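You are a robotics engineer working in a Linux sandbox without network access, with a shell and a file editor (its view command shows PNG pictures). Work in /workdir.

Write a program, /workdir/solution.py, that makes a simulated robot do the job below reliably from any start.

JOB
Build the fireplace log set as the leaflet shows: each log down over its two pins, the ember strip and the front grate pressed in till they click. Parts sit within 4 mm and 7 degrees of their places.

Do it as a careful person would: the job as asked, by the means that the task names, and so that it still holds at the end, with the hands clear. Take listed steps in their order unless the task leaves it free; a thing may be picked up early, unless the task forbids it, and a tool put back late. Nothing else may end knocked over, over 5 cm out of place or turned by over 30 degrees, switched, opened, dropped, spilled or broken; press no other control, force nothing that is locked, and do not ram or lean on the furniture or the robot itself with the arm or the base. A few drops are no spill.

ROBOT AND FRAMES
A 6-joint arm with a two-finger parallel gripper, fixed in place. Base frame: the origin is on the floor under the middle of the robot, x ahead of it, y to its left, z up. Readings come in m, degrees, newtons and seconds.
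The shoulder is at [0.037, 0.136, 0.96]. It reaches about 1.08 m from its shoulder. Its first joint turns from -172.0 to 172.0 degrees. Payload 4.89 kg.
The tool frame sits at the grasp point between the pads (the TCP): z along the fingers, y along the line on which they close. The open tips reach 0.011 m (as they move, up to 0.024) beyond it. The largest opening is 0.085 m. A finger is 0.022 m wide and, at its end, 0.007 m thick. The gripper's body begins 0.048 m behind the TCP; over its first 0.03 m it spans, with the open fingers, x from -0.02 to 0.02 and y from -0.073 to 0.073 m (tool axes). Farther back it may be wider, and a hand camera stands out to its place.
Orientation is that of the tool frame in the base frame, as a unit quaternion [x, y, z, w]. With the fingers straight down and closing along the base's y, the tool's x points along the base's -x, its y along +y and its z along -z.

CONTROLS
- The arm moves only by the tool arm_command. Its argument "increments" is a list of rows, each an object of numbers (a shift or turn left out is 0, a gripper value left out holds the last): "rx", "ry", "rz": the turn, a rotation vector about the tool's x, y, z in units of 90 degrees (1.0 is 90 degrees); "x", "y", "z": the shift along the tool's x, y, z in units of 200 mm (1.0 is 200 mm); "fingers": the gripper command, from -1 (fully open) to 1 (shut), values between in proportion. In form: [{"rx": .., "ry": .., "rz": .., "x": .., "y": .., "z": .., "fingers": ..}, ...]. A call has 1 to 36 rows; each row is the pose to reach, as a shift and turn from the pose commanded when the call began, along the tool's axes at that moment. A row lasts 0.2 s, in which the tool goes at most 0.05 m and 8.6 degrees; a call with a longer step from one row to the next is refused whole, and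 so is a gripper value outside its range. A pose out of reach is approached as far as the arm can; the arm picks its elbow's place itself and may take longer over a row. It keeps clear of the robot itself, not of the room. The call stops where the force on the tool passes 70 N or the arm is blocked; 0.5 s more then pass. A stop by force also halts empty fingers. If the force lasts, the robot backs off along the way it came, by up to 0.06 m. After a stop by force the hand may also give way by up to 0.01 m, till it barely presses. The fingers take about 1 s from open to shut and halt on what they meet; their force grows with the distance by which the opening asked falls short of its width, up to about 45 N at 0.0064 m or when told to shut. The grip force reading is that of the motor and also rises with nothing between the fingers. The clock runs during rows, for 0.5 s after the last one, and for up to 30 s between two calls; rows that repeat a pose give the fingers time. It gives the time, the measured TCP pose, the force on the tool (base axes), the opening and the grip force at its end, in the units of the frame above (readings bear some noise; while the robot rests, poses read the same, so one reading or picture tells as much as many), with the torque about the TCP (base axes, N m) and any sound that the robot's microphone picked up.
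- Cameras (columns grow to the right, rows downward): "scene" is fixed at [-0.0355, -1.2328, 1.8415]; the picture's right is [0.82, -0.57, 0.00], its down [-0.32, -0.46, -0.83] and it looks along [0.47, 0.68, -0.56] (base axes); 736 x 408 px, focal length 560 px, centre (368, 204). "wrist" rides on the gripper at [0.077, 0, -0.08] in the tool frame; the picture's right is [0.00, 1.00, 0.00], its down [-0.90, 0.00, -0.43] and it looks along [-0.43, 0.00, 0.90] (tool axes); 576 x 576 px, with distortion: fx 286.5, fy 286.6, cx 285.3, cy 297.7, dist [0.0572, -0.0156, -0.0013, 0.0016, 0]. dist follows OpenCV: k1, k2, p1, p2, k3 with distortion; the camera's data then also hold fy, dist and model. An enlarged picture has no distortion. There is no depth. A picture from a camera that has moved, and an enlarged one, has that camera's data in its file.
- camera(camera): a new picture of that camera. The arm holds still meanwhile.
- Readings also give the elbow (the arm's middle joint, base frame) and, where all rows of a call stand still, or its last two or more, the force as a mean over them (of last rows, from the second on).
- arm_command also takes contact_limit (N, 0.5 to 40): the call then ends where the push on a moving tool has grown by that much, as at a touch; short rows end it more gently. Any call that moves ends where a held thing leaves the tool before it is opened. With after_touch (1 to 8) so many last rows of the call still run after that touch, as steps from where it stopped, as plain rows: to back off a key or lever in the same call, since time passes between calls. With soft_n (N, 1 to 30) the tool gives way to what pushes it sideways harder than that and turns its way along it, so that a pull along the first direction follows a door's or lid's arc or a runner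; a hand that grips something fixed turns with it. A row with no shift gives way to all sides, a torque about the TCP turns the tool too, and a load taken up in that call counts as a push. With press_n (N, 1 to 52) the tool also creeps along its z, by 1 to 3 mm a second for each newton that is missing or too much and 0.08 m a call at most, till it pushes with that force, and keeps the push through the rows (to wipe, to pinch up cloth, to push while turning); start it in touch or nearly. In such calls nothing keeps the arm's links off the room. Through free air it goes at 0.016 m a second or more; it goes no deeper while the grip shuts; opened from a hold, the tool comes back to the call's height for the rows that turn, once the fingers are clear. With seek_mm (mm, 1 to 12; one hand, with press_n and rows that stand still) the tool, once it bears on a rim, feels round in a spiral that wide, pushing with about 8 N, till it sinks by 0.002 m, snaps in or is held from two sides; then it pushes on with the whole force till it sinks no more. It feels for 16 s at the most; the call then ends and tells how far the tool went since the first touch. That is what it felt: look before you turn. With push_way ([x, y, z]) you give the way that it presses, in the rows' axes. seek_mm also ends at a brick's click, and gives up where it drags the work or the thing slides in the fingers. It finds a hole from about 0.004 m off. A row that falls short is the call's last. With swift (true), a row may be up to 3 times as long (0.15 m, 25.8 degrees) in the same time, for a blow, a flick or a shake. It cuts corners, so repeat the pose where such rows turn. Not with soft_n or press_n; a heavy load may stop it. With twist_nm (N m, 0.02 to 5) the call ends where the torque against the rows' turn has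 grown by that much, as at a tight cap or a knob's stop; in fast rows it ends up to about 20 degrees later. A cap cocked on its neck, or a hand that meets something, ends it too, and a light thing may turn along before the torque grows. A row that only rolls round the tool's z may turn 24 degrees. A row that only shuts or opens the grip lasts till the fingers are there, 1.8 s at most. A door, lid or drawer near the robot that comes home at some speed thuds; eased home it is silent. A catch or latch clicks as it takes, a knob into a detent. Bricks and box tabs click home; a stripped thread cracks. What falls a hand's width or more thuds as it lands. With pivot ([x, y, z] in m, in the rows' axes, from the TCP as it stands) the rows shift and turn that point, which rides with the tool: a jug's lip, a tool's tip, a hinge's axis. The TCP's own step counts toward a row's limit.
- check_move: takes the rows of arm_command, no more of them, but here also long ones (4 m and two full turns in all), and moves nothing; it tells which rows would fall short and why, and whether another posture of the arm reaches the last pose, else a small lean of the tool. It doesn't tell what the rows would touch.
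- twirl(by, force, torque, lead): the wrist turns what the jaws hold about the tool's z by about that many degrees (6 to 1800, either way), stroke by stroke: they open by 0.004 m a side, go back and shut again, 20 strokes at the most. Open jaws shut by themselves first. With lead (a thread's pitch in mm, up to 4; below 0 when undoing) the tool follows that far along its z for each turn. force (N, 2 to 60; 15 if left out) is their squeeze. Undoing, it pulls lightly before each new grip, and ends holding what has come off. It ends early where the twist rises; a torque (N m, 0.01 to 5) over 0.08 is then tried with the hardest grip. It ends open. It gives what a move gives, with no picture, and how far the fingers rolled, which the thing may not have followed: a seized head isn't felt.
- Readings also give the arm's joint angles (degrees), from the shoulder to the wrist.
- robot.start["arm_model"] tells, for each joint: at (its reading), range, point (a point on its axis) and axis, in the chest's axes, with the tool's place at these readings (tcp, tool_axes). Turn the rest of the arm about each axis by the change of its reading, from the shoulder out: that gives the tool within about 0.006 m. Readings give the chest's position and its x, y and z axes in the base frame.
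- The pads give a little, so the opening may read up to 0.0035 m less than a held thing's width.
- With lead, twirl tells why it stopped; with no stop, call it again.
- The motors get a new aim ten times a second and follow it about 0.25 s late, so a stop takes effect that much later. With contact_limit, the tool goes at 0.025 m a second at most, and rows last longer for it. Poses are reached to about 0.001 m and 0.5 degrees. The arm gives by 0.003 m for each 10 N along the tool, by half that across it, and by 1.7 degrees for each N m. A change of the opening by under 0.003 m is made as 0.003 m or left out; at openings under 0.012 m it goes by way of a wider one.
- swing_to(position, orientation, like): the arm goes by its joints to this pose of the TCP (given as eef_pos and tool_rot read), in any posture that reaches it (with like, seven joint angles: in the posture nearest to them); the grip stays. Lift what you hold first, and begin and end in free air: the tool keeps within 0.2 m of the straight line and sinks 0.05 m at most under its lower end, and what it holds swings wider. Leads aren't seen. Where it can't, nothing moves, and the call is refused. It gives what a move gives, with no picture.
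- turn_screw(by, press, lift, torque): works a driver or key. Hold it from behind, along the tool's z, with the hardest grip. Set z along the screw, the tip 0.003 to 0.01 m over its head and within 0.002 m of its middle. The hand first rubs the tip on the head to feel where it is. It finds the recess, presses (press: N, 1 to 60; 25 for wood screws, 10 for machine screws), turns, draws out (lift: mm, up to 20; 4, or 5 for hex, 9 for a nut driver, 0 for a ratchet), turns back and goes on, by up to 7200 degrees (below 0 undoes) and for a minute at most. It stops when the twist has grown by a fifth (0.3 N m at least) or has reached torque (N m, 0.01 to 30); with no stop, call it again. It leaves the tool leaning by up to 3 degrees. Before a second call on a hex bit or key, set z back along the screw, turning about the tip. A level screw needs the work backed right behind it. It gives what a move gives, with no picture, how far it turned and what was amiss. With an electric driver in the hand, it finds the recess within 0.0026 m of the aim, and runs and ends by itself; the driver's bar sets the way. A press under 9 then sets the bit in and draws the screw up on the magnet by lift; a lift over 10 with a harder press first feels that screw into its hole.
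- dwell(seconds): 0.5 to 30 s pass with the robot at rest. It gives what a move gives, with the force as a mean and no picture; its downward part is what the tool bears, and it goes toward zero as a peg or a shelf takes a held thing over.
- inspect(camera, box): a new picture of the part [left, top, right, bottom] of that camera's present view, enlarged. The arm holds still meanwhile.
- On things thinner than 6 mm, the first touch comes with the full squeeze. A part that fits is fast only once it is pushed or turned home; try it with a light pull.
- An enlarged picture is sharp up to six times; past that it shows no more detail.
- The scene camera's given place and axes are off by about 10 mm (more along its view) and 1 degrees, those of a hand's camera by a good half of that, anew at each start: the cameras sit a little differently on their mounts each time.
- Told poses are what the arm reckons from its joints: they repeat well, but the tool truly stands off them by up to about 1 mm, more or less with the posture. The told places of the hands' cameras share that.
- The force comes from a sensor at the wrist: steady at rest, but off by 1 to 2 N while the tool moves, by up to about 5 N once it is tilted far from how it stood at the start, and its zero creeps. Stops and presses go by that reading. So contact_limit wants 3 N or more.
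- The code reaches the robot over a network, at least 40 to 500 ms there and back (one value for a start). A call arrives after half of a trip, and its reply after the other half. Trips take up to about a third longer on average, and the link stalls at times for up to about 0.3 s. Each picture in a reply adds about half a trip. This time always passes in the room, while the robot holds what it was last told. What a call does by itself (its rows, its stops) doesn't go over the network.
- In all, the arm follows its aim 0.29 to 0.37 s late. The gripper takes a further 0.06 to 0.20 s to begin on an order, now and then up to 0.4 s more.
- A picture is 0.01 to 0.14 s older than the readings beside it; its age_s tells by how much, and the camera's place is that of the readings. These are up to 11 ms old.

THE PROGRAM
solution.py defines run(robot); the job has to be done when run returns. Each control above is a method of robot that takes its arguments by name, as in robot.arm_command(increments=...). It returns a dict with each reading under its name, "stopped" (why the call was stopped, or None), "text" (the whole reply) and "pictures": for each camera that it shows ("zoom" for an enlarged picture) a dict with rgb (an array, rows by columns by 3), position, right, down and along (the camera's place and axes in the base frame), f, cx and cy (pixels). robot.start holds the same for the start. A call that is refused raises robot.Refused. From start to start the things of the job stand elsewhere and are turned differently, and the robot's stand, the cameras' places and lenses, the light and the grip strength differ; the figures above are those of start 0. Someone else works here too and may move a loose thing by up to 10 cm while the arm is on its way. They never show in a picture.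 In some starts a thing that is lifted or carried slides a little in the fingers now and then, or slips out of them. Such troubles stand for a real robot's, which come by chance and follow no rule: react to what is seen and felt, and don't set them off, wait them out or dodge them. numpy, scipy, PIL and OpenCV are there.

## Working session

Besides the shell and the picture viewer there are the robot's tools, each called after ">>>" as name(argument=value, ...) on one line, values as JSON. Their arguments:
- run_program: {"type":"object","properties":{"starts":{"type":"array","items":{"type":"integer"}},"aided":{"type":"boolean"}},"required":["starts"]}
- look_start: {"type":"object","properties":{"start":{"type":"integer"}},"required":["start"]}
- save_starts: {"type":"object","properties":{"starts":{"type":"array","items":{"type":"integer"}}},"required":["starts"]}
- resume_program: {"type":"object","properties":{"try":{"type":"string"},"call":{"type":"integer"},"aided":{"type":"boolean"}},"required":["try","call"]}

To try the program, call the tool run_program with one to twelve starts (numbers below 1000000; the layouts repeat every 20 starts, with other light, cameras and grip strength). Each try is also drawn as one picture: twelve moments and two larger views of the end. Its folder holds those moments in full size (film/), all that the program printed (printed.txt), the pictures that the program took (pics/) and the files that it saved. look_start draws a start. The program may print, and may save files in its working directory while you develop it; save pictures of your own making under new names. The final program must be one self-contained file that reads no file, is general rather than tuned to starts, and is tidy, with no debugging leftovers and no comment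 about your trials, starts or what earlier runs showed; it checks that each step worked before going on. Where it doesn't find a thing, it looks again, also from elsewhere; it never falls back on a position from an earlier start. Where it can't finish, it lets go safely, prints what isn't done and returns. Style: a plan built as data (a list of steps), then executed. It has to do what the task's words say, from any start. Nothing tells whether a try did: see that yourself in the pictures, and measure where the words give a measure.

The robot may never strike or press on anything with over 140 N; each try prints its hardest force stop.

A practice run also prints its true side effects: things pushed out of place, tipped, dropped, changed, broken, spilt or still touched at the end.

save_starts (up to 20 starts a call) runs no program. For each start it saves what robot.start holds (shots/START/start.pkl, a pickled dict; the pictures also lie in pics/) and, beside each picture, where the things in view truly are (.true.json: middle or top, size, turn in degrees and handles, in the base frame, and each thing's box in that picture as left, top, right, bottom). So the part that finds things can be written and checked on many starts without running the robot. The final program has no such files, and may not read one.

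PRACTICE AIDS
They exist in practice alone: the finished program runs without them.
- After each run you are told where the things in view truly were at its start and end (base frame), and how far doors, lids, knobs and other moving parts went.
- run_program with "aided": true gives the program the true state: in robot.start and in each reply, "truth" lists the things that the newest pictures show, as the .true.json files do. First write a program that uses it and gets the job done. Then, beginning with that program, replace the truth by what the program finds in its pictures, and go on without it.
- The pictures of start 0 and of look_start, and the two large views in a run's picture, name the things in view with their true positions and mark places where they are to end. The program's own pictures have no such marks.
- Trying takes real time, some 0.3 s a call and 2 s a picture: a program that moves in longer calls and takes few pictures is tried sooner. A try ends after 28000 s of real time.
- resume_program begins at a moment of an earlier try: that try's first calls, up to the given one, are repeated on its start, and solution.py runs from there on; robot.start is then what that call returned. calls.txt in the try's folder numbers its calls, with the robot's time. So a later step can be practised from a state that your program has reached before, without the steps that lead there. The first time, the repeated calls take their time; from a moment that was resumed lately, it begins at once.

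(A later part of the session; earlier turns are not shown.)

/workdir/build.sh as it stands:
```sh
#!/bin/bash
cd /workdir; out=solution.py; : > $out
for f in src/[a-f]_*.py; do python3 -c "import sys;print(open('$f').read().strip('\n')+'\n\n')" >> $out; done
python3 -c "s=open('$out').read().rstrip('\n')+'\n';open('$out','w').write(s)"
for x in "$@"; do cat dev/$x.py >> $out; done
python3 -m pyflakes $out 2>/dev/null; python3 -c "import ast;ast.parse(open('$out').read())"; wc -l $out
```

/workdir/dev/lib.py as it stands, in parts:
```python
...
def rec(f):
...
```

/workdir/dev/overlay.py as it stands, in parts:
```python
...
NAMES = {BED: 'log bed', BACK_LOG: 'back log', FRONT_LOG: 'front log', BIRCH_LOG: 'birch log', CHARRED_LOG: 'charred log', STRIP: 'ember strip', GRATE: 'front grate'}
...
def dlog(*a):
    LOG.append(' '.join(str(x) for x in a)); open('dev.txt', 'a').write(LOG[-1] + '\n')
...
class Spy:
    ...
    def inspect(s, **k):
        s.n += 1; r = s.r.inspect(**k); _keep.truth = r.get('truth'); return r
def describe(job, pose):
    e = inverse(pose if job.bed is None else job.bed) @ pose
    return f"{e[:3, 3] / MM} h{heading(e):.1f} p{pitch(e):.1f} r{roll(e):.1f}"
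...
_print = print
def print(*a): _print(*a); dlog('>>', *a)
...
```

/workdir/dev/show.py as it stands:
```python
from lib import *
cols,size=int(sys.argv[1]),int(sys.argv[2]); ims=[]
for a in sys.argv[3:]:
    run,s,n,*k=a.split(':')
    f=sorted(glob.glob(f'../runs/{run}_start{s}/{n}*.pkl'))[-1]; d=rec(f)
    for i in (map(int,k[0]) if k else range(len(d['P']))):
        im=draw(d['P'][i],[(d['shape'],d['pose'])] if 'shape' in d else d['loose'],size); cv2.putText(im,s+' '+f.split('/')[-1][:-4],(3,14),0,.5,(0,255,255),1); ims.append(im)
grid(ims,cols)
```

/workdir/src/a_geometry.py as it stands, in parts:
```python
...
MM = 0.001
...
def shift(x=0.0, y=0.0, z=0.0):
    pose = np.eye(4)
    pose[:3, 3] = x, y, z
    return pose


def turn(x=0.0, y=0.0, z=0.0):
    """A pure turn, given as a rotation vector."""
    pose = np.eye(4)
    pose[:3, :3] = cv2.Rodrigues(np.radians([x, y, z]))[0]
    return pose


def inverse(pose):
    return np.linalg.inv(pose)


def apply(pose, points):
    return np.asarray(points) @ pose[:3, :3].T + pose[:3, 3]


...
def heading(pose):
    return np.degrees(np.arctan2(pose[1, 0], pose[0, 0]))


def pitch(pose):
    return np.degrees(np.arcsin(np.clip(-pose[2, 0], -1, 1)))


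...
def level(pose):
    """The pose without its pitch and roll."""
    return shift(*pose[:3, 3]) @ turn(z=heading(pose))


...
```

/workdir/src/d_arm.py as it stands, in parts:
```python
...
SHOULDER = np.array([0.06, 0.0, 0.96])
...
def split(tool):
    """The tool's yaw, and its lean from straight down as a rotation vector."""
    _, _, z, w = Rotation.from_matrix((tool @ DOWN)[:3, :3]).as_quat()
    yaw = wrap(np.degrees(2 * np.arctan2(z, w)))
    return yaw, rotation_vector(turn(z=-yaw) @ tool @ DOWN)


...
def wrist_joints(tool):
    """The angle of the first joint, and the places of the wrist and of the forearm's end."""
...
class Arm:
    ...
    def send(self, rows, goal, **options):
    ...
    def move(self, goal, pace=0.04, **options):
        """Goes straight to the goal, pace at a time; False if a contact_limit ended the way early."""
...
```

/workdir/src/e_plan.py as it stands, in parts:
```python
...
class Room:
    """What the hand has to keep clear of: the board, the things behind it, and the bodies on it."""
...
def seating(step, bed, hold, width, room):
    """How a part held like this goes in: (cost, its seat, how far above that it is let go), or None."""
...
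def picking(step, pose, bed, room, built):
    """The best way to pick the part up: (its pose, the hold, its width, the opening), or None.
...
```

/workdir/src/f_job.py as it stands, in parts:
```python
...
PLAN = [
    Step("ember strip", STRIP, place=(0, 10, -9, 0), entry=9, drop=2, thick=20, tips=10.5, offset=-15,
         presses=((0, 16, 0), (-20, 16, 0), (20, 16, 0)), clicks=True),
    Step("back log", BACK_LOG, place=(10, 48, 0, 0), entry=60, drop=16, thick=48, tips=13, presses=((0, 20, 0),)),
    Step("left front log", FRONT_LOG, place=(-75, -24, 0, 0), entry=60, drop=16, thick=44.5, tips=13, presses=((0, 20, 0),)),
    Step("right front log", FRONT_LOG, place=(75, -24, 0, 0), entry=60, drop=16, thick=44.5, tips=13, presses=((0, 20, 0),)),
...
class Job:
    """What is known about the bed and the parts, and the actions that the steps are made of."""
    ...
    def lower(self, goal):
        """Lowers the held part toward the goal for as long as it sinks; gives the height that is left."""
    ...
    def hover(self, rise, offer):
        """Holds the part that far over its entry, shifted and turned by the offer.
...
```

View /workdir/pics/m.png

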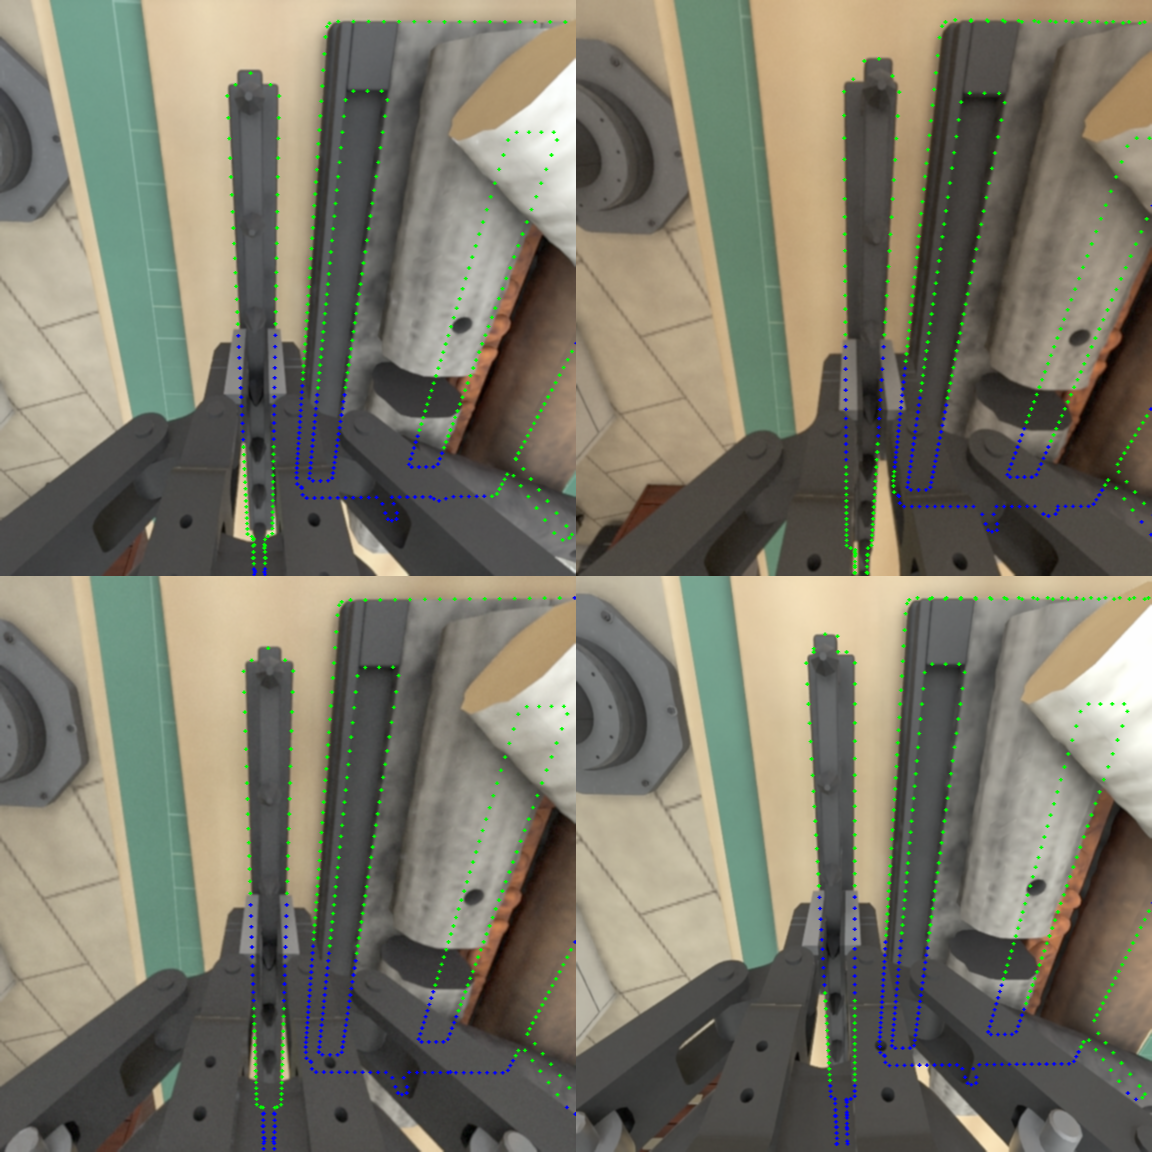

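```bash
cd /workdir && cat dev/exp3.py; sed -n '285,300p' runs/023_start73/calls.txt | cut -c1-160; ls dev
```

```text
def run(robot):
    robot.start['pictures'] = {'wrist': None}
    a = Arm(Spy(robot))
    def look(tag):
        r = robot.camera(camera='wrist')
        t = [t for t in r['truth'] if 'strip' in t['name']]
        _print(tag, round(a.opening / MM, 1), a.force, [(x['centre'], x['tilt'], x['foot_top_z']) for x in t])
    a.move(shift(z=.7 * MM) @ a.pose)
    a.grip(28.4 * MM + RELEASE); look('open5')
    for k in (3, 5, 8, 29):
        a.move(a.aim @ shift(z=-k * MM), pace=.008); look('back')
285 626.5 s arm_command
286 628.5 s arm_command
287 628.9 s inspect
288 632.0 s arm_command
289 632.3 s inspect
290 634.8 s arm_command
291 638.8 s arm_command
292 640.8 s arm_command
293 641.2 s inspect
294 643.7 s arm_command
295 645.3 s arm_command
296 647.8 s arm_command
297 649.7 s arm_command
298 652.0 s arm_command
299 653.8 s arm_command
300 654.2 s inspect
ba.py
base.py
exp1.py
exp2.py
exp3.py
exp4.py
lib.py
mont.py
overlay.py
show.py
summ.py
t1.py
t10.py
t11.py
t12.py
t13.py
t14.py
t15.py
t2.py
t20.py
t3.py
t4.py
t5.py
t6.py
t7.py
t8.py
t9.py
```

```bash
cd /workdir/dev && cat > mkres.py <<'E'
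import sys,pickle,numpy as np
from lib import *
d=rec(sys.argv[1]); p=d['P'][0]
print("BED0=np.array(%r)\nHOLD0=np.array(%r)\nERR0=np.array(%r)"%(d['bed'].tolist(),(inverse(d['pose'])@p.tool).tolist(),d['error'].tolist()))
print('''def resumed(robot, k):
    robot.start['pictures'] = {'wrist': robot.camera(camera='wrist')['pictures']['wrist']}
    job = Job(Spy(robot)); job.bed = BED0; job.board = level(BED0) @ shift(z=-.02); job.done = PLAN[:k]; job.step = PLAN[k]
    job.arm.mount.error = ERR0; job.hold = HOLD0; job.arm.holding = job.arm.opening; job.arm.snaps = int(k > 0)
    return job''')
E
python3 mkres.py ../runs/023_start73/293_held.pkl > res.py
cat > exp5.py <<'E'

def run(robot):
    job = resumed(robot, 6); a = job.arm
    job.hover(20, (0, -45, 0)); job.hover(20, (0, 0, 0))
    for y in (0, 0.8, -0.8):
        row = []
        for x in (-1.5, -0.8, 0, 0.8, 1.5, 2.3):
            goal, drop = job.hover(5, (x, y, 0)); start = a.aim
            a.move(shift(z=-9.5 * MM) @ a.aim, pace=1.5 * MM, contact_limit=10, soft_n=2)
            e = inverse(job.bed) @ job.held
            dlog(x, y, describe(job, job.held), a.force, np.array(a.reply['torque']) * 100)
            row.append(f"{x}:{e[2,3]/MM:.1f}/{pitch(e):.1f}")
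            a.move(start, pace=5 * MM)
        _print(y, *row)
E
cd .. && ./build.sh overlay res exp5
```

```text
1491 solution.py
```

>>> resume_program(try="023_start73", call=292, aided=true)

```text
start 73: the program ran to its end; ended at 754 s after 57 calls; force stops 0; side effects: ls fret is still touched; picture: runs/024_start73/film.png
truly, at the start (base frame, m): log bed middle [0.764, -0.103, 0.79], turned -89.0 degrees; back log middle [0.756, 0.247, 0.77], turned 1.0 degrees; front log middle [0.683, 0.16, 0.77], turned 1.0 degrees; front log middle [0.838, 0.154, 0.77], turned 1.0 degrees; birch log middle [0.798, -0.317, 0.764], turned 1.0 degrees; charred log middle [0.74, -0.389, 0.764], turned 1.0 degrees; ember strip middle [0.636, -0.08, 0.76], turned -77.0 degrees; front grate middle [0.772, -0.458, 0.776], turned 1.0 degrees
truly, at the end (base frame, m): log bed middle [0.764, -0.103, 0.79], turned -89.0 degrees; back log middle [0.813, -0.111, 0.79], turned -89.0 degrees; front log middle [0.738, -0.028, 0.79], turned -89.0 degrees; front log middle [0.741, -0.179, 0.79], turned -89.0 degrees; birch log middle [0.773, -0.021, 0.824], turned -36.0 degrees; charred log middle [0.777, -0.16, 0.824], turned -25.0 degrees; ember strip middle [0.774, -0.103, 0.774], turned 91.0 degrees; front grate middle [0.699, -0.106, 0.8], turned -89.0 degrees; plywood board middle [0.764, -0.103, 0.746], turned -89.0 degrees; log set leaflet middle [1.058, 0.178, 0.873], turned -90.0 degrees; helicopter leaflet middle [1.089, -0.27, 0.873], turned 90.0 degrees
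0 -1.5:7.6/-0.1 -0.8:7.5/0.1 0:7.7/0.1 0.8:7.7/0.1 1.5:7.5/0.1 2.3:7.6/0.1
0.8 -1.5:7.6/0.1 -0.8:7.7/-0.0 0:7.7/-0.0 0.8:7.4/0.1 1.5:5.3/-1.0 2.3:7.3/-0.2
-0.8 -1.5:7.5/0.1 -0.8:7.5/-0.0 0:7.4/0.1 0.8:7.5/0.1 1.5:7.7/0.1 2.3:7.6/0.1
```

```bash
cd /workdir/dev && cat > exp6.py <<'E'

def run(robot):
    job = resumed(robot, 6); a = job.arm
    job.hover(20, (0, -45, 0)); job.hover(20, (0, 0, 0))
    def state(tag):
        r = robot.inspect(camera='wrist', box=[100, 50, 480, 430])
        t = [t for t in r['truth'] if 'grate' in t['name']][0]
        _print(tag, describe(job, job.held), a.force, t['centre'], t['tilt'], f"{a.reply['clock']:.0f}s")
    for offer in [(0, 0, 0), (-1.5, 0, 0), (0, -1.5, 0), (1.5, 1, 0.5), (0, 0, -0.5)]:
        goal, drop = job.hover(5, offer); start = a.aim
        a.move(shift(z=-9.5 * MM) @ a.aim, pace=1.5 * MM, contact_limit=6)
        a.send([{}] * 2, a.aim, press_n=9, seek_mm=3)
        _print([x for x in a.reply['text'].split('\n') if 'seek' in x or 'felt' in x or 'stopped' in x or 'heard' in x])
        state(offer)
        if a.snaps > 1: break
        a.move(shift(z=.014) @ a.pose, pace=3 * MM)
E
cd .. && ./build.sh overlay res exp6
```

```text
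1493 solution.py
```

>>> resume_program(try="023_start73", call=292, aided=true)

```text
start 73: the program ran to its end; ended at 716 s after 28 calls; force stops 0; side effects: ls fret is still touched; picture: runs/025_start73/film.png
truly, at the start (base frame, m): log bed middle [0.764, -0.103, 0.79], turned -89.0 degrees; back log middle [0.756, 0.247, 0.77], turned 1.0 degrees; front log middle [0.683, 0.16, 0.77], turned 1.0 degrees; front log middle [0.838, 0.154, 0.77], turned 1.0 degrees; birch log middle [0.798, -0.317, 0.764], turned 1.0 degrees; charred log middle [0.74, -0.389, 0.764], turned 1.0 degrees; ember strip middle [0.636, -0.08, 0.76], turned -77.0 degrees; front grate middle [0.772, -0.458, 0.776], turned 1.0 degrees
truly, at the end (base frame, m): log bed middle [0.764, -0.103, 0.79], turned -89.0 degrees; back log middle [0.813, -0.111, 0.79], turned -89.0 degrees; front log middle [0.738, -0.028, 0.79], turned -87.0 degrees; front log middle [0.741, -0.179, 0.79], turned -89.0 degrees; birch log middle [0.773, -0.021, 0.824], turned -36.0 degrees; charred log middle [0.776, -0.16, 0.824], turned -25.0 degrees; ember strip middle [0.774, -0.103, 0.774], turned 91.0 degrees; front grate middle [0.701, -0.104, 0.801], turned -89.0 degrees; plywood board middle [0.764, -0.103, 0.746], turned -89.0 degrees; log set leaflet middle [1.058, 0.178, 0.873], turned -90.0 degrees; helicopter leaflet middle [1.089, -0.27, 0.873], turned 90.0 degrees
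['stopped in row 2: it sank and bears again, or is held from two sides; the commanded pose is now the measured one']
(0, 0, 0) [  3.7 -62.5   2.9] h0.4 p-1.6 r0.2 [ 0.6 -0.3  0.9] [0.7, -0.107, 0.791] 2 658s
['stopped in row 2: it sank and bears again, or is held from two sides; the commanded pose is now the measured one']
(-1.5, 0, 0) [ -2.5 -62.8   2.9] h0.6 p2.7 r1.2 [ 1.9 -0.3 -1.8] [0.7, -0.102, 0.792] 3 673s
['stopped in row 2: it sank and bears again, or is held from two sides; the commanded pose is now the measured one']
(0, -1.5, 0) [  0.6 -62.1  -0.8] h0.5 p0.5 r-0.3 [0.  0.9 1.7] [0.701, -0.105, 0.788] 0 687s
['stopped in row 2: it sank and bears again, or is held from two sides; the commanded pose is now the measured one']
(1.5, 1, 0.5) [ -0.7 -62.5  -2.6] h0.4 p3.5 r-0.0 [1.3 2.  1.2] [0.701, -0.105, 0.788] 0 702s
['stopped in row 2: it sank and bears again, or is held from two sides; the commanded pose is now the measured one']
(0, 0, -0.5) [  0.1 -62.2  -1.1] h0.1 p0.7 r-0.3 [ 0.2 -0.2  1.2] [0.701, -0.104, 0.788] 0 713s
```

```bash
cd /workdir/dev && cat > exp7.py <<'E'

def tilt_in(job, offer, note):
    a, step = job.arm, job.step; sh = step.shape
    _, seat, drop = seating(step, job.bed, job.hold, a.holding, Room(job.board, job.built))
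    err = step.seat(job.bed) @ shift(*np.array([offer[0], offer[1], offer[3]]) * MM) @ turn(z=offer[2]) @ inverse(step.seat(job.bed))
    corner = step.seat(job.bed) @ shift(sh.length / 2, -sh.width / 2, -sh.height / 2)
    def at(x, y, z, r, p): return err @ corner @ shift(x * MM, y * MM, z * MM) @ turn(x=r, y=p) @ inverse(corner) @ seat @ job.hold
    a.move(at(-3.5, 3, 14, 10, 3))
    for k, w in enumerate([(-3.5, 3, 6.5, 10, 3), (-3.5, -1, 6, 10, 3), (-3.5, -1, 4.5, 10, 3), (-3.5, 0, 4.5, 0, 3)]):
        a.move(at(*w), pace=2 * MM); note(k)
    ok = a.move(at(2.5, 0, 4.5, 0, 3), pace=.6 * MM, contact_limit=3.5); note(f'x{ok}')
    x = apply(inverse(at(0, 0, 4.5, 0, 3) @ inverse(job.hold)) @ job.held, (0, 0, 0))[0] / MM * np.sign((inverse(job.bed) @ seat)[0, 0])
    a.move(at(x, 0, 4.5, 0, 0), pace=1 * MM); note('level')
    left = job.lower(err @ shift(z=-1.5 * MM) @ seat @ job.hold); note('low')
    return x, left

def run(robot):
    job = resumed(robot, STEP0); a = job.arm
    job.hover(20, (0, -job.step.aside, 0)); job.hover(20, (0, 0, 0))
    def note(tag): dlog(tag, describe(job, job.held), apply(turn(z=-heading(job.bed)), a.force), apply(turn(z=-heading(job.bed)), a.reply['torque']) * 100)
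    for offer in [(0, 0, 0, 0), (-1.5, 0, 0, 0), (1.5, 0, 0, 0), (0, -1, 0, 0), (0, 2, 0, 0), (0, 0, -.4, 0), (0, 1, .8, 0), (0, 0, 0, 1.3), (0, 0, 0, -1.3), (1, -.7, -.3, 1)]:
        dlog('--', offer)
        x, left = tilt_in(job, offer, note)
        r = robot.inspect(camera='wrist', box=[100, 50, 480, 430])
        t = [t for t in r['truth'] if NAMES[job.step.shape] in t['name']][0]
        _print(offer, f'x {x:.1f} left {left/MM:.1f}', t['centre'], t['tilt'], [t['centre'] for t in r['truth'] if 'bed' in t['name']])
        if a.snaps > (STEP0 > 0): break
        a.move(shift(z=.02) @ a.pose, pace=3 * MM)
E
echo "STEP0=6" >> res.py; cd .. && ./build.sh overlay res exp7
```

```text
1506 solution.py
```

>>> resume_program(try="023_start73", call=292, aided=true)

```text
start 73: the program ran to its end; ended at 866 s after 104 calls; force stops 0; side effects: ls fret is still touched; picture: runs/026_start73/film.png
truly, at the start (base frame, m): log bed middle [0.764, -0.103, 0.79], turned -89.0 degrees; back log middle [0.756, 0.247, 0.77], turned 1.0 degrees; front log middle [0.683, 0.16, 0.77], turned 1.0 degrees; front log middle [0.838, 0.154, 0.77], turned 1.0 degrees; birch log middle [0.798, -0.317, 0.764], turned 1.0 degrees; charred log middle [0.74, -0.389, 0.764], turned 1.0 degrees; ember strip middle [0.636, -0.08, 0.76], turned -77.0 degrees; front grate middle [0.772, -0.458, 0.776], turned 1.0 degrees
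truly, at the end (base frame, m): log bed middle [0.763, -0.103, 0.79], turned -89.0 degrees; back log middle [0.812, -0.111, 0.79], turned -89.0 degrees; front log middle [0.737, -0.028, 0.79], turned -88.0 degrees; front log middle [0.74, -0.179, 0.79], turned -89.0 degrees; birch log middle [0.773, -0.021, 0.824], turned -36.0 degrees; charred log middle [0.776, -0.16, 0.824], turned -25.0 degrees; ember strip middle [0.773, -0.103, 0.774], turned 91.0 degrees; front grate middle [0.7, -0.108, 0.816], turned -89.0 degrees; plywood board middle [0.763, -0.103, 0.746], turned -89.0 degrees; log set leaflet middle [1.058, 0.178, 0.873], turned -90.0 degrees; helicopter leaflet middle [1.089, -0.27, 0.873], turned 90.0 degrees
(0, 0, 0, 0) x 0.8 left 2.8 [0.7, -0.105, 0.788] 0 [[0.764, -0.103, 0.79]]
(-1.5, 0, 0, 0) x 2.2 left 2.8 [0.701, -0.105, 0.788] 0 [[0.764, -0.103, 0.79]]
(1.5, 0, 0, 0) x -0.6 left 2.9 [0.7, -0.105, 0.788] 0 [[0.764, -0.103, 0.79]]
(0, -1, 0, 0) x -1.1 left 6.9 [0.7, -0.103, 0.791] 2 [[0.763, -0.103, 0.79]]
(0, 2, 0, 0) x 2.2 left 10.1 [0.702, -0.108, 0.796] 0 [[0.763, -0.103, 0.79]]
(0, 0, -0.4, 0) x -0.0 left 3.0 [0.7, -0.104, 0.789] 0 [[0.763, -0.103, 0.79]]
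(0, 1, 0.8, 0) x 0.0 left 10.6 [0.701, -0.105, 0.796] 0 [[0.763, -0.103, 0.79]]
(0, 0, 0, 1.3) x 2.9 left 9.0 [0.7, -0.108, 0.796] 0 [[0.763, -0.103, 0.79]]
(0, 0, 0, -1.3) x 0.3 left 3.9 [0.7, -0.105, 0.788] 0 [[0.763, -0.103, 0.79]]
(1, -0.7, -0.3, 1) x 2.3 left 9.4 [0.7, -0.108, 0.796] 0 [[0.763, -0.103, 0.79]]
```

```bash
cd /workdir && head -44 runs/026_start73/dev.txt | sed -E 's/ +/ /g' | cut -c1-150
```

```text
-- (0, 0, 0, 0)
0 [ -3.2 -62.7 12.7] h0.2 p3.3 r9.8 [-0.9 0.7 -1.6] [-16.1 -2.7 -3. ]
1 [ -2.5 -65.1 12.4] h0.6 p2.8 r10.0 [-1.9 3.5 -0.3] [-9.1 -6.8 23. ]
2 [ -2.3 -65.2 11.1] h0.4 p2.8 r9.9 [-0.3 2.6 -0.3] [ -6.2 -11.9 14. ]
3 [ -2.7 -63.1 9.7] h-0.1 p3.0 r0.2 [-0.5 0. -1.6] [-3. 0.1 -2. ]
xFalse [ 1.3 -62.8 9.3] h-0.0 p3.1 r-0.1 [-1.4 0.2 -1. ] [-5.1 -6.9 1. ]
level [ 0.4 -63. 3.6] h0.1 p-0.0 r0.1 [ 0. 0.1 -1.2] [-5.9 7.1 2. ]
low [ 0.4 -62.8 0.1] h0.2 p-0.1 r-0.1 [-1.2 2.3 3. ] [-10.9 4.2 5. ]
-- (-1.5, 0, 0, 0)
0 [ -4.7 -62.6 12. ] h-0.1 p3.1 r10.0 [-0.9 0.8 -0.6] [-18.1 -5.7 -1. ]
1 [ -4.3 -65.3 12.4] h0.7 p3.1 r10.3 [-0.5 3.6 -1.6] [-7.9 3.1 25. ]
2 [ -4.1 -65.7 11.8] h0.7 p2.9 r10.1 [-1.3 4. 0.7] [-5.2 -9.9 24. ]
3 [ -4.6 -63.6 9.1] h-0.3 p2.9 r-0.2 [-0.4 0.7 -0.8] [0. 1. 6.]
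xTrue [ 1.2 -63.1 9.2] h-0.3 p2.9 r-0.2 [-2.5 0.8 -0.2] [-11.1 -3.8 5. ]
level [ 1. -62.9 2.9] h-0.0 p0.2 r0.1 [-1.3 0. -0.8] [-5.9 6.1 1. ]
low [ 0.7 -62.6 0.1] h0.1 p-0.0 r-0.2 [-0.7 0.1 0.6] [-6.1 -2.9 3. ]
-- (1.5, 0, 0, 0)
0 [ -1.3 -62.5 12.8] h0.3 p2.9 r10.3 [-1.2 0.7 -0.2] [-16.3 -15.7 -5. ]
1 [ -2. -65.3 12.4] h0.7 p2.9 r10.3 [-1.6 3.5 -0.4] [-5.1 -7.9 24. ]
2 [ -1.7 -65.7 11.8] h0.6 p2.7 r10.3 [-1.3 3.7 0.6] [ -4.3 -17.9 21. ]
3 [ -1.9 -63.4 9.7] h-0.1 p3.1 r-0.1 [-0.1 -0.3 -1.6] [5.1 4.9 1. ]
xFalse [ 1.4 -63.4 9.2] h-0.0 p3.1 r0.0 [-1.2 0.2 -0.8] [-2. 2. 4.]
level [ 1. -62.9 3.2] h-0.3 p0.1 r-0.3 [-1.2 0.2 -1.5] [-3.8 9.1 3. ]
low [ 1. -62.9 0.3] h-0.0 p-0.2 r-0.2 [-1.5 2.2 0.3] [-1.9 5. 7. ]
-- (0, -1, 0, 0)
0 [ -2.5 -62.7 12.9] h0.2 p2.9 r10.2 [-0.6 0.3 0. ] [ -6.5 -28.9 0. ]
1 [ -3.5 -66.1 12.4] h0.7 p3.2 r10.4 [-1.5 4.1 0. ] [ -0.2 -11. 27. ]
2 [ -3.5 -66.2 12.1] h0.6 p3.0 r10.3 [-1.7 4.7 1.1] [ 1.7 -17. 20. ]
3 [ -2.5 -63.9 9.5] h0.1 p3.2 r0.2 [ 0.1 1.8 -0.6] [12.9 -3.2 10. ]
xFalse [ -0.5 -63.5 8.7] h0.1 p3.1 r0.1 [-0.1 1.7 -0.8] [ 4.9 -8.1 7. ]
level [ -1.2 -63.4 5.7] h-0.1 p0.7 r0.1 [1.8 3.5 4.3] [ 4.6 33.9 13. ]
37 left 6.9 F [0.1 1. 1.8] T [ -0.2 -11. 3. ] [ -1.5 -63.4 3.8] h-0.0 p0.6 r0.2
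38 left 6.9 F [-0.3 0.1 1.9] T [0.1 4. 4. ] [ -1.5 -63.4 3.8] h-0.0 p0.6 r-0.0
low [ -1.5 -63.4 3.8] h-0.0 p0.6 r-0.0 [-0.3 0.1 1.9] [0.1 4. 4. ]
-- (0, 2, 0, 0)
0 [ -2.4 -60.1 14.3] h0.4 p2.3 r10.2 [-1.8 0.7 2.9] [-10.9 -50.8 2. ]
1 [ -2.4 -63.4 12.9] h0.5 p2.6 r10.2 [-0.9 0.8 0.8] [ -9.6 -34.8 3. ]
2 [ -2.3 -63.1 11.9] h0.4 p2.3 r10.2 [-2.2 0.6 2.5] [ -9.1 -58.8 1. ]
3 [ -2.8 -61.2 10.8] h-0.0 p2.7 r0.2 [-0.3 0. 1.4] [ 2.2 -42. 3. ]
xTrue [ 2.8 -60.6 9.9] h-0.1 p3.0 r-0.1 [-0.9 0.1 0.4] [ -8.6 -29.8 -2. ]
level [ 2.8 -60.9 6.8] h0.1 p1.2 r-0.1 [ 1.4 -1.8 11.7] [-11.3 37.2 0. ]
47 left 10.1 F [-0.3 0.1 2.4] T [-7.1 -4.9 0. ] [ 2.7 -60.7 6.8] h-0.0 p1.2 r-0.1
low [ 2.7 -60.7 6.8] h-0.0 p1.2 r-0.1 [-0.3 0.1 2.4] [-7.1 -4.9 0. ]
-- (0, 0, -0.4, 0)
```

```bash
cd /workdir/dev && python3 - <<'E'
s=open('exp7.py').read()
a=s.index("    a.move(at(-3.5, 3, 14"); b=s.index("    left = job.lower")
s=s[:a]+'''    a.move(at(-4, 4, 14, 10, 3))
    for k, w in enumerate([(-4, 4, 6.5, 10, 3), (-4, -3, 6, 10, 3), (-4, -3, 4, 10, 3), (-4, -1, 4, 0, 3), (-4, 0, 4, 0, 3)]):
        a.move(at(*w), pace=2 * MM); note(k)
    def along(): return (inverse(step.seat(job.bed)) @ a.pose)[0, 3] / MM - (inverse(step.seat(job.bed)) @ at(0, 0, 4, 0, 3))[0, 3] / MM
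    x = -4
    for _ in range(4):
        ok = a.move(at(4, 0, 4, 0, 3), pace=.6 * MM, contact_limit=4); note(f'x{ok}')
        x, before = along(), x
        if ok or x - before < .5: break
    a.move(at(x, 0, 4, 0, 0), pace=1 * MM); note('level')
'''+s[b:]
open('exp7.py','w').write(s)
E
cd .. && ./build.sh overlay res exp7
```

```text
1510 solution.py
```

>>> resume_program(try="023_start73", call=292, aided=true)

```text
start 73: the program ran to its end; ended at 906 s after 123 calls; force stops 0; side effects: ls fret is still touched; picture: runs/027_start73/film.png
truly, at the start (base frame, m): log bed middle [0.764, -0.103, 0.79], turned -89.0 degrees; back log middle [0.756, 0.247, 0.77], turned 1.0 degrees; front log middle [0.683, 0.16, 0.77], turned 1.0 degrees; front log middle [0.838, 0.154, 0.77], turned 1.0 degrees; birch log middle [0.798, -0.317, 0.764], turned 1.0 degrees; charred log middle [0.74, -0.389, 0.764], turned 1.0 degrees; ember strip middle [0.636, -0.08, 0.76], turned -77.0 degrees; front grate middle [0.772, -0.458, 0.776], turned 1.0 degrees
truly, at the end (base frame, m): log bed middle [0.763, -0.104, 0.79], turned -89.0 degrees; back log middle [0.812, -0.112, 0.79], turned -89.0 degrees; front log middle [0.737, -0.029, 0.79], turned -88.0 degrees; front log middle [0.74, -0.179, 0.79], turned -89.0 degrees; birch log middle [0.772, -0.021, 0.824], turned -36.0 degrees; charred log middle [0.775, -0.161, 0.824], turned -25.0 degrees; ember strip middle [0.773, -0.104, 0.774], turned 91.0 degrees; front grate middle [0.699, -0.105, 0.809], turned -89.0 degrees; plywood board middle [0.763, -0.103, 0.746], turned -89.0 degrees; log set leaflet middle [1.058, 0.178, 0.873], turned -90.0 degrees; helicopter leaflet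 middle [1.089, -0.27, 0.873], turned 90.0 degrees
(0, 0, 0, 0) x 0.2 left 2.9 [0.701, -0.105, 0.788] 0 [[0.764, -0.103, 0.79]]
(-1.5, 0, 0, 0) x 1.5 left 3.2 [0.7, -0.104, 0.789] 0 [[0.764, -0.103, 0.79]]
(1.5, 0, 0, 0) x -1.3 left 2.7 [0.7, -0.105, 0.788] 0 [[0.763, -0.103, 0.79]]
(0, -1, 0, 0) x 0.3 left 2.8 [0.7, -0.105, 0.788] 0 [[0.763, -0.103, 0.79]]
(0, 2, 0, 0) x 0.0 left 2.8 [0.701, -0.105, 0.788] 0 [[0.763, -0.103, 0.79]]
(0, 0, -0.4, 0) x 0.4 left 2.9 [0.7, -0.105, 0.788] 0 [[0.763, -0.103, 0.79]]
(0, 1, 0.8, 0) x 0.6 left 3.1 [0.7, -0.105, 0.788] 0 [[0.763, -0.104, 0.79]]
(0, 0, 0, 1.3) x 1.0 left 1.9 [0.7, -0.105, 0.789] 0 [[0.763, -0.104, 0.79]]
(0, 0, 0, -1.3) x 0.5 left 4.1 [0.7, -0.105, 0.788] 0 [[0.763, -0.104, 0.79]]
(1, -0.7, -0.3, 1) x -0.2 left 2.1 [0.699, -0.105, 0.788] 0 [[0.763, -0.104, 0.79]]
```

```bash
cd /workdir/dev && cat > t21.py <<'E'
from lib import *
d=rec('../runs/023_start75/277_examine.pkl'); bed=d['bed']; board=level(bed)@shift(z=-.02); step=PLAN[6]
pose,hold,w,op=picking(step,d['pose'],bed,Room(board,d['built']),Room(board,d['built']))
tool=pose@hold; print(tool, split(tool))
for back in (0,.02,.05,.07):
    t=tool@shift(z=-back)
    for up in (0,.05,.1):
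        u=shift(z=up)@t; sw,wr,fo=wrist_joints(u); print(back,up,round(sw),wr,fo,round(np.linalg.norm(fo-SHOULDER),3))
l=rec('../runs/023_start75/280_last.pkl'); t=l['P'][0].tool; print(t,split(t)); sw,wr,fo=wrist_joints(t); print(np.linalg.norm(fo-SHOULDER))
E
python3 t21.py; sed -n '276,283p' ../runs/023_start75/calls.txt; ls ../runs/023_start75 | grep -v pkl
```

```text
[[-0.18 -0.96 -0.21  0.82]
 [-0.62  0.27 -0.74 -0.46]
 [ 0.77  0.   -0.64  0.78]
 [ 0.    0.    0.    1.  ]] (np.float64(74.08309791567851), array([ 0., 50., -0.]))
0 0 -28 [ 0.87 -0.28  0.93] [ 0.72 -0.35  0.91] 0.748
0 0.05 -28 [ 0.87 -0.28  0.98] [ 0.72 -0.35  0.96] 0.746
0 0.1 -28 [ 0.87 -0.28  1.03] [ 0.72 -0.35  1.01] 0.748
0.02 0 -27 [ 0.87 -0.26  0.95] [ 0.72 -0.34  0.92] 0.746
0.02 0.05 -27 [ 0.87 -0.26  1.  ] [ 0.72 -0.34  0.97] 0.745
0.02 0.1 -27 [ 0.87 -0.26  1.05] [ 0.72 -0.34  1.02] 0.747
0.05 0 -25 [ 0.88 -0.24  0.97] [ 0.73 -0.32  0.95] 0.744
0.05 0.05 -25 [ 0.88 -0.24  1.02] [ 0.73 -0.32  1.  ] 0.744
0.05 0.1 -25 [ 0.88 -0.24  1.07] [ 0.73 -0.32  1.05] 0.749
0.07 0 -24 [ 0.88 -0.23  0.98] [ 0.74 -0.31  0.96] 0.743
0.07 0.05 -24 [ 0.88 -0.23  1.03] [ 0.74 -0.31  1.01] 0.745
0.07 0.1 -24 [ 0.88 -0.23  1.08] [ 0.74 -0.31  1.06] 0.75
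[[-1.    0.06  0.06  0.76]
 [ 0.07  0.99  0.15 -0.52]
 [-0.05  0.16 -0.99  0.96]
 [ 0.    0.    0.    1.  ]] (np.float64(-3.9342983372956155), array([ 9.06, -2.79,  0.  ]))
0.8164954574085898
276 565.6 s arm_command
277 565.9 s inspect
278 568.3 s arm_command
279 569.6 s arm_command
280 569.8 s inspect
281 572.3 s arm_command
282 573.6 s arm_command
283 576.0 s arm_command
calls.txt
dev.txt
film
film.png
pics
printed.txt
solution.py
```

```bash
cd /workdir && grep -h seated runs/023_*/dev.txt | sed -E 's/ +/ /g' | awk '{print $4,$5,$6,$7,$8,$9,$10,$11,$12,$13,$14}' | grep -E "strip|grate" | cut -c1-80; cd dev; ls ../runs/023_start73/*survey.pkl | head -12 | xargs -n1 basename | tr '\n' ' '; python3 show.py 2 576 023:64:051 023:73:273
```

```text
ember strip 0.69 [-0.2 10.1 0.9] h0.0 p0.1 r0.8 | err
front grate 0.63 [ -0.3 -63.3 -0.1] h0.0 p-0.1 r-0.7 |
ember strip 0.74 [ 0.1 10.5 0.8] h0.0 p-0.0 r2.9 |
front grate 0.67 [ -0.3 -65.2 2.9] h0.1 p0.0 r-1.2 |
ember strip 0.70 [ 0.1 10.1 1. ] h0.0 p0.0 r0.5
front grate 0.60 [ 0.1 -63.8 0.2] h-0.0 p-0.1 r-1.1 |
ember strip 0.75 [0. 9.9 1.3] h0.1 p0.1 r0.6 | err
front grate 0.73 [ 0.3 -63.4 -0.9] h0.0 p-0.1 r-1.0 |
ember strip 0.76 [ 0.1 10. 1.2] h0.0 p0.1 r-0.9 |
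front grate 0.74 [ -0.1 -63.4 0.1] h0.1 p-0.0 r-0.8 |
ember strip 0.70 [ 0.2 10.1 0.9] h0.1 p0.1 r0.1 |
front grate 0.49 [ 0.3 -66.7 6.2] h0.1 p0.1 r-0.6 |
ember strip 0.75 [-0. 10.4 1.1] h-0.0 p0.0 r1.1 | err
ember strip 0.74 [-0.3 9.6 1.8] h0.0 p0.1 r-0.8 | err
020_survey.pkl 049_survey.pkl 097_survey.pkl 133_survey.pkl 169_survey.pkl 205_survey.pkl 239_survey.pkl 273_survey.pkl 356_survey.pkl 362_survey.pkl 368_survey.pkl 374_survey.pkl 
```

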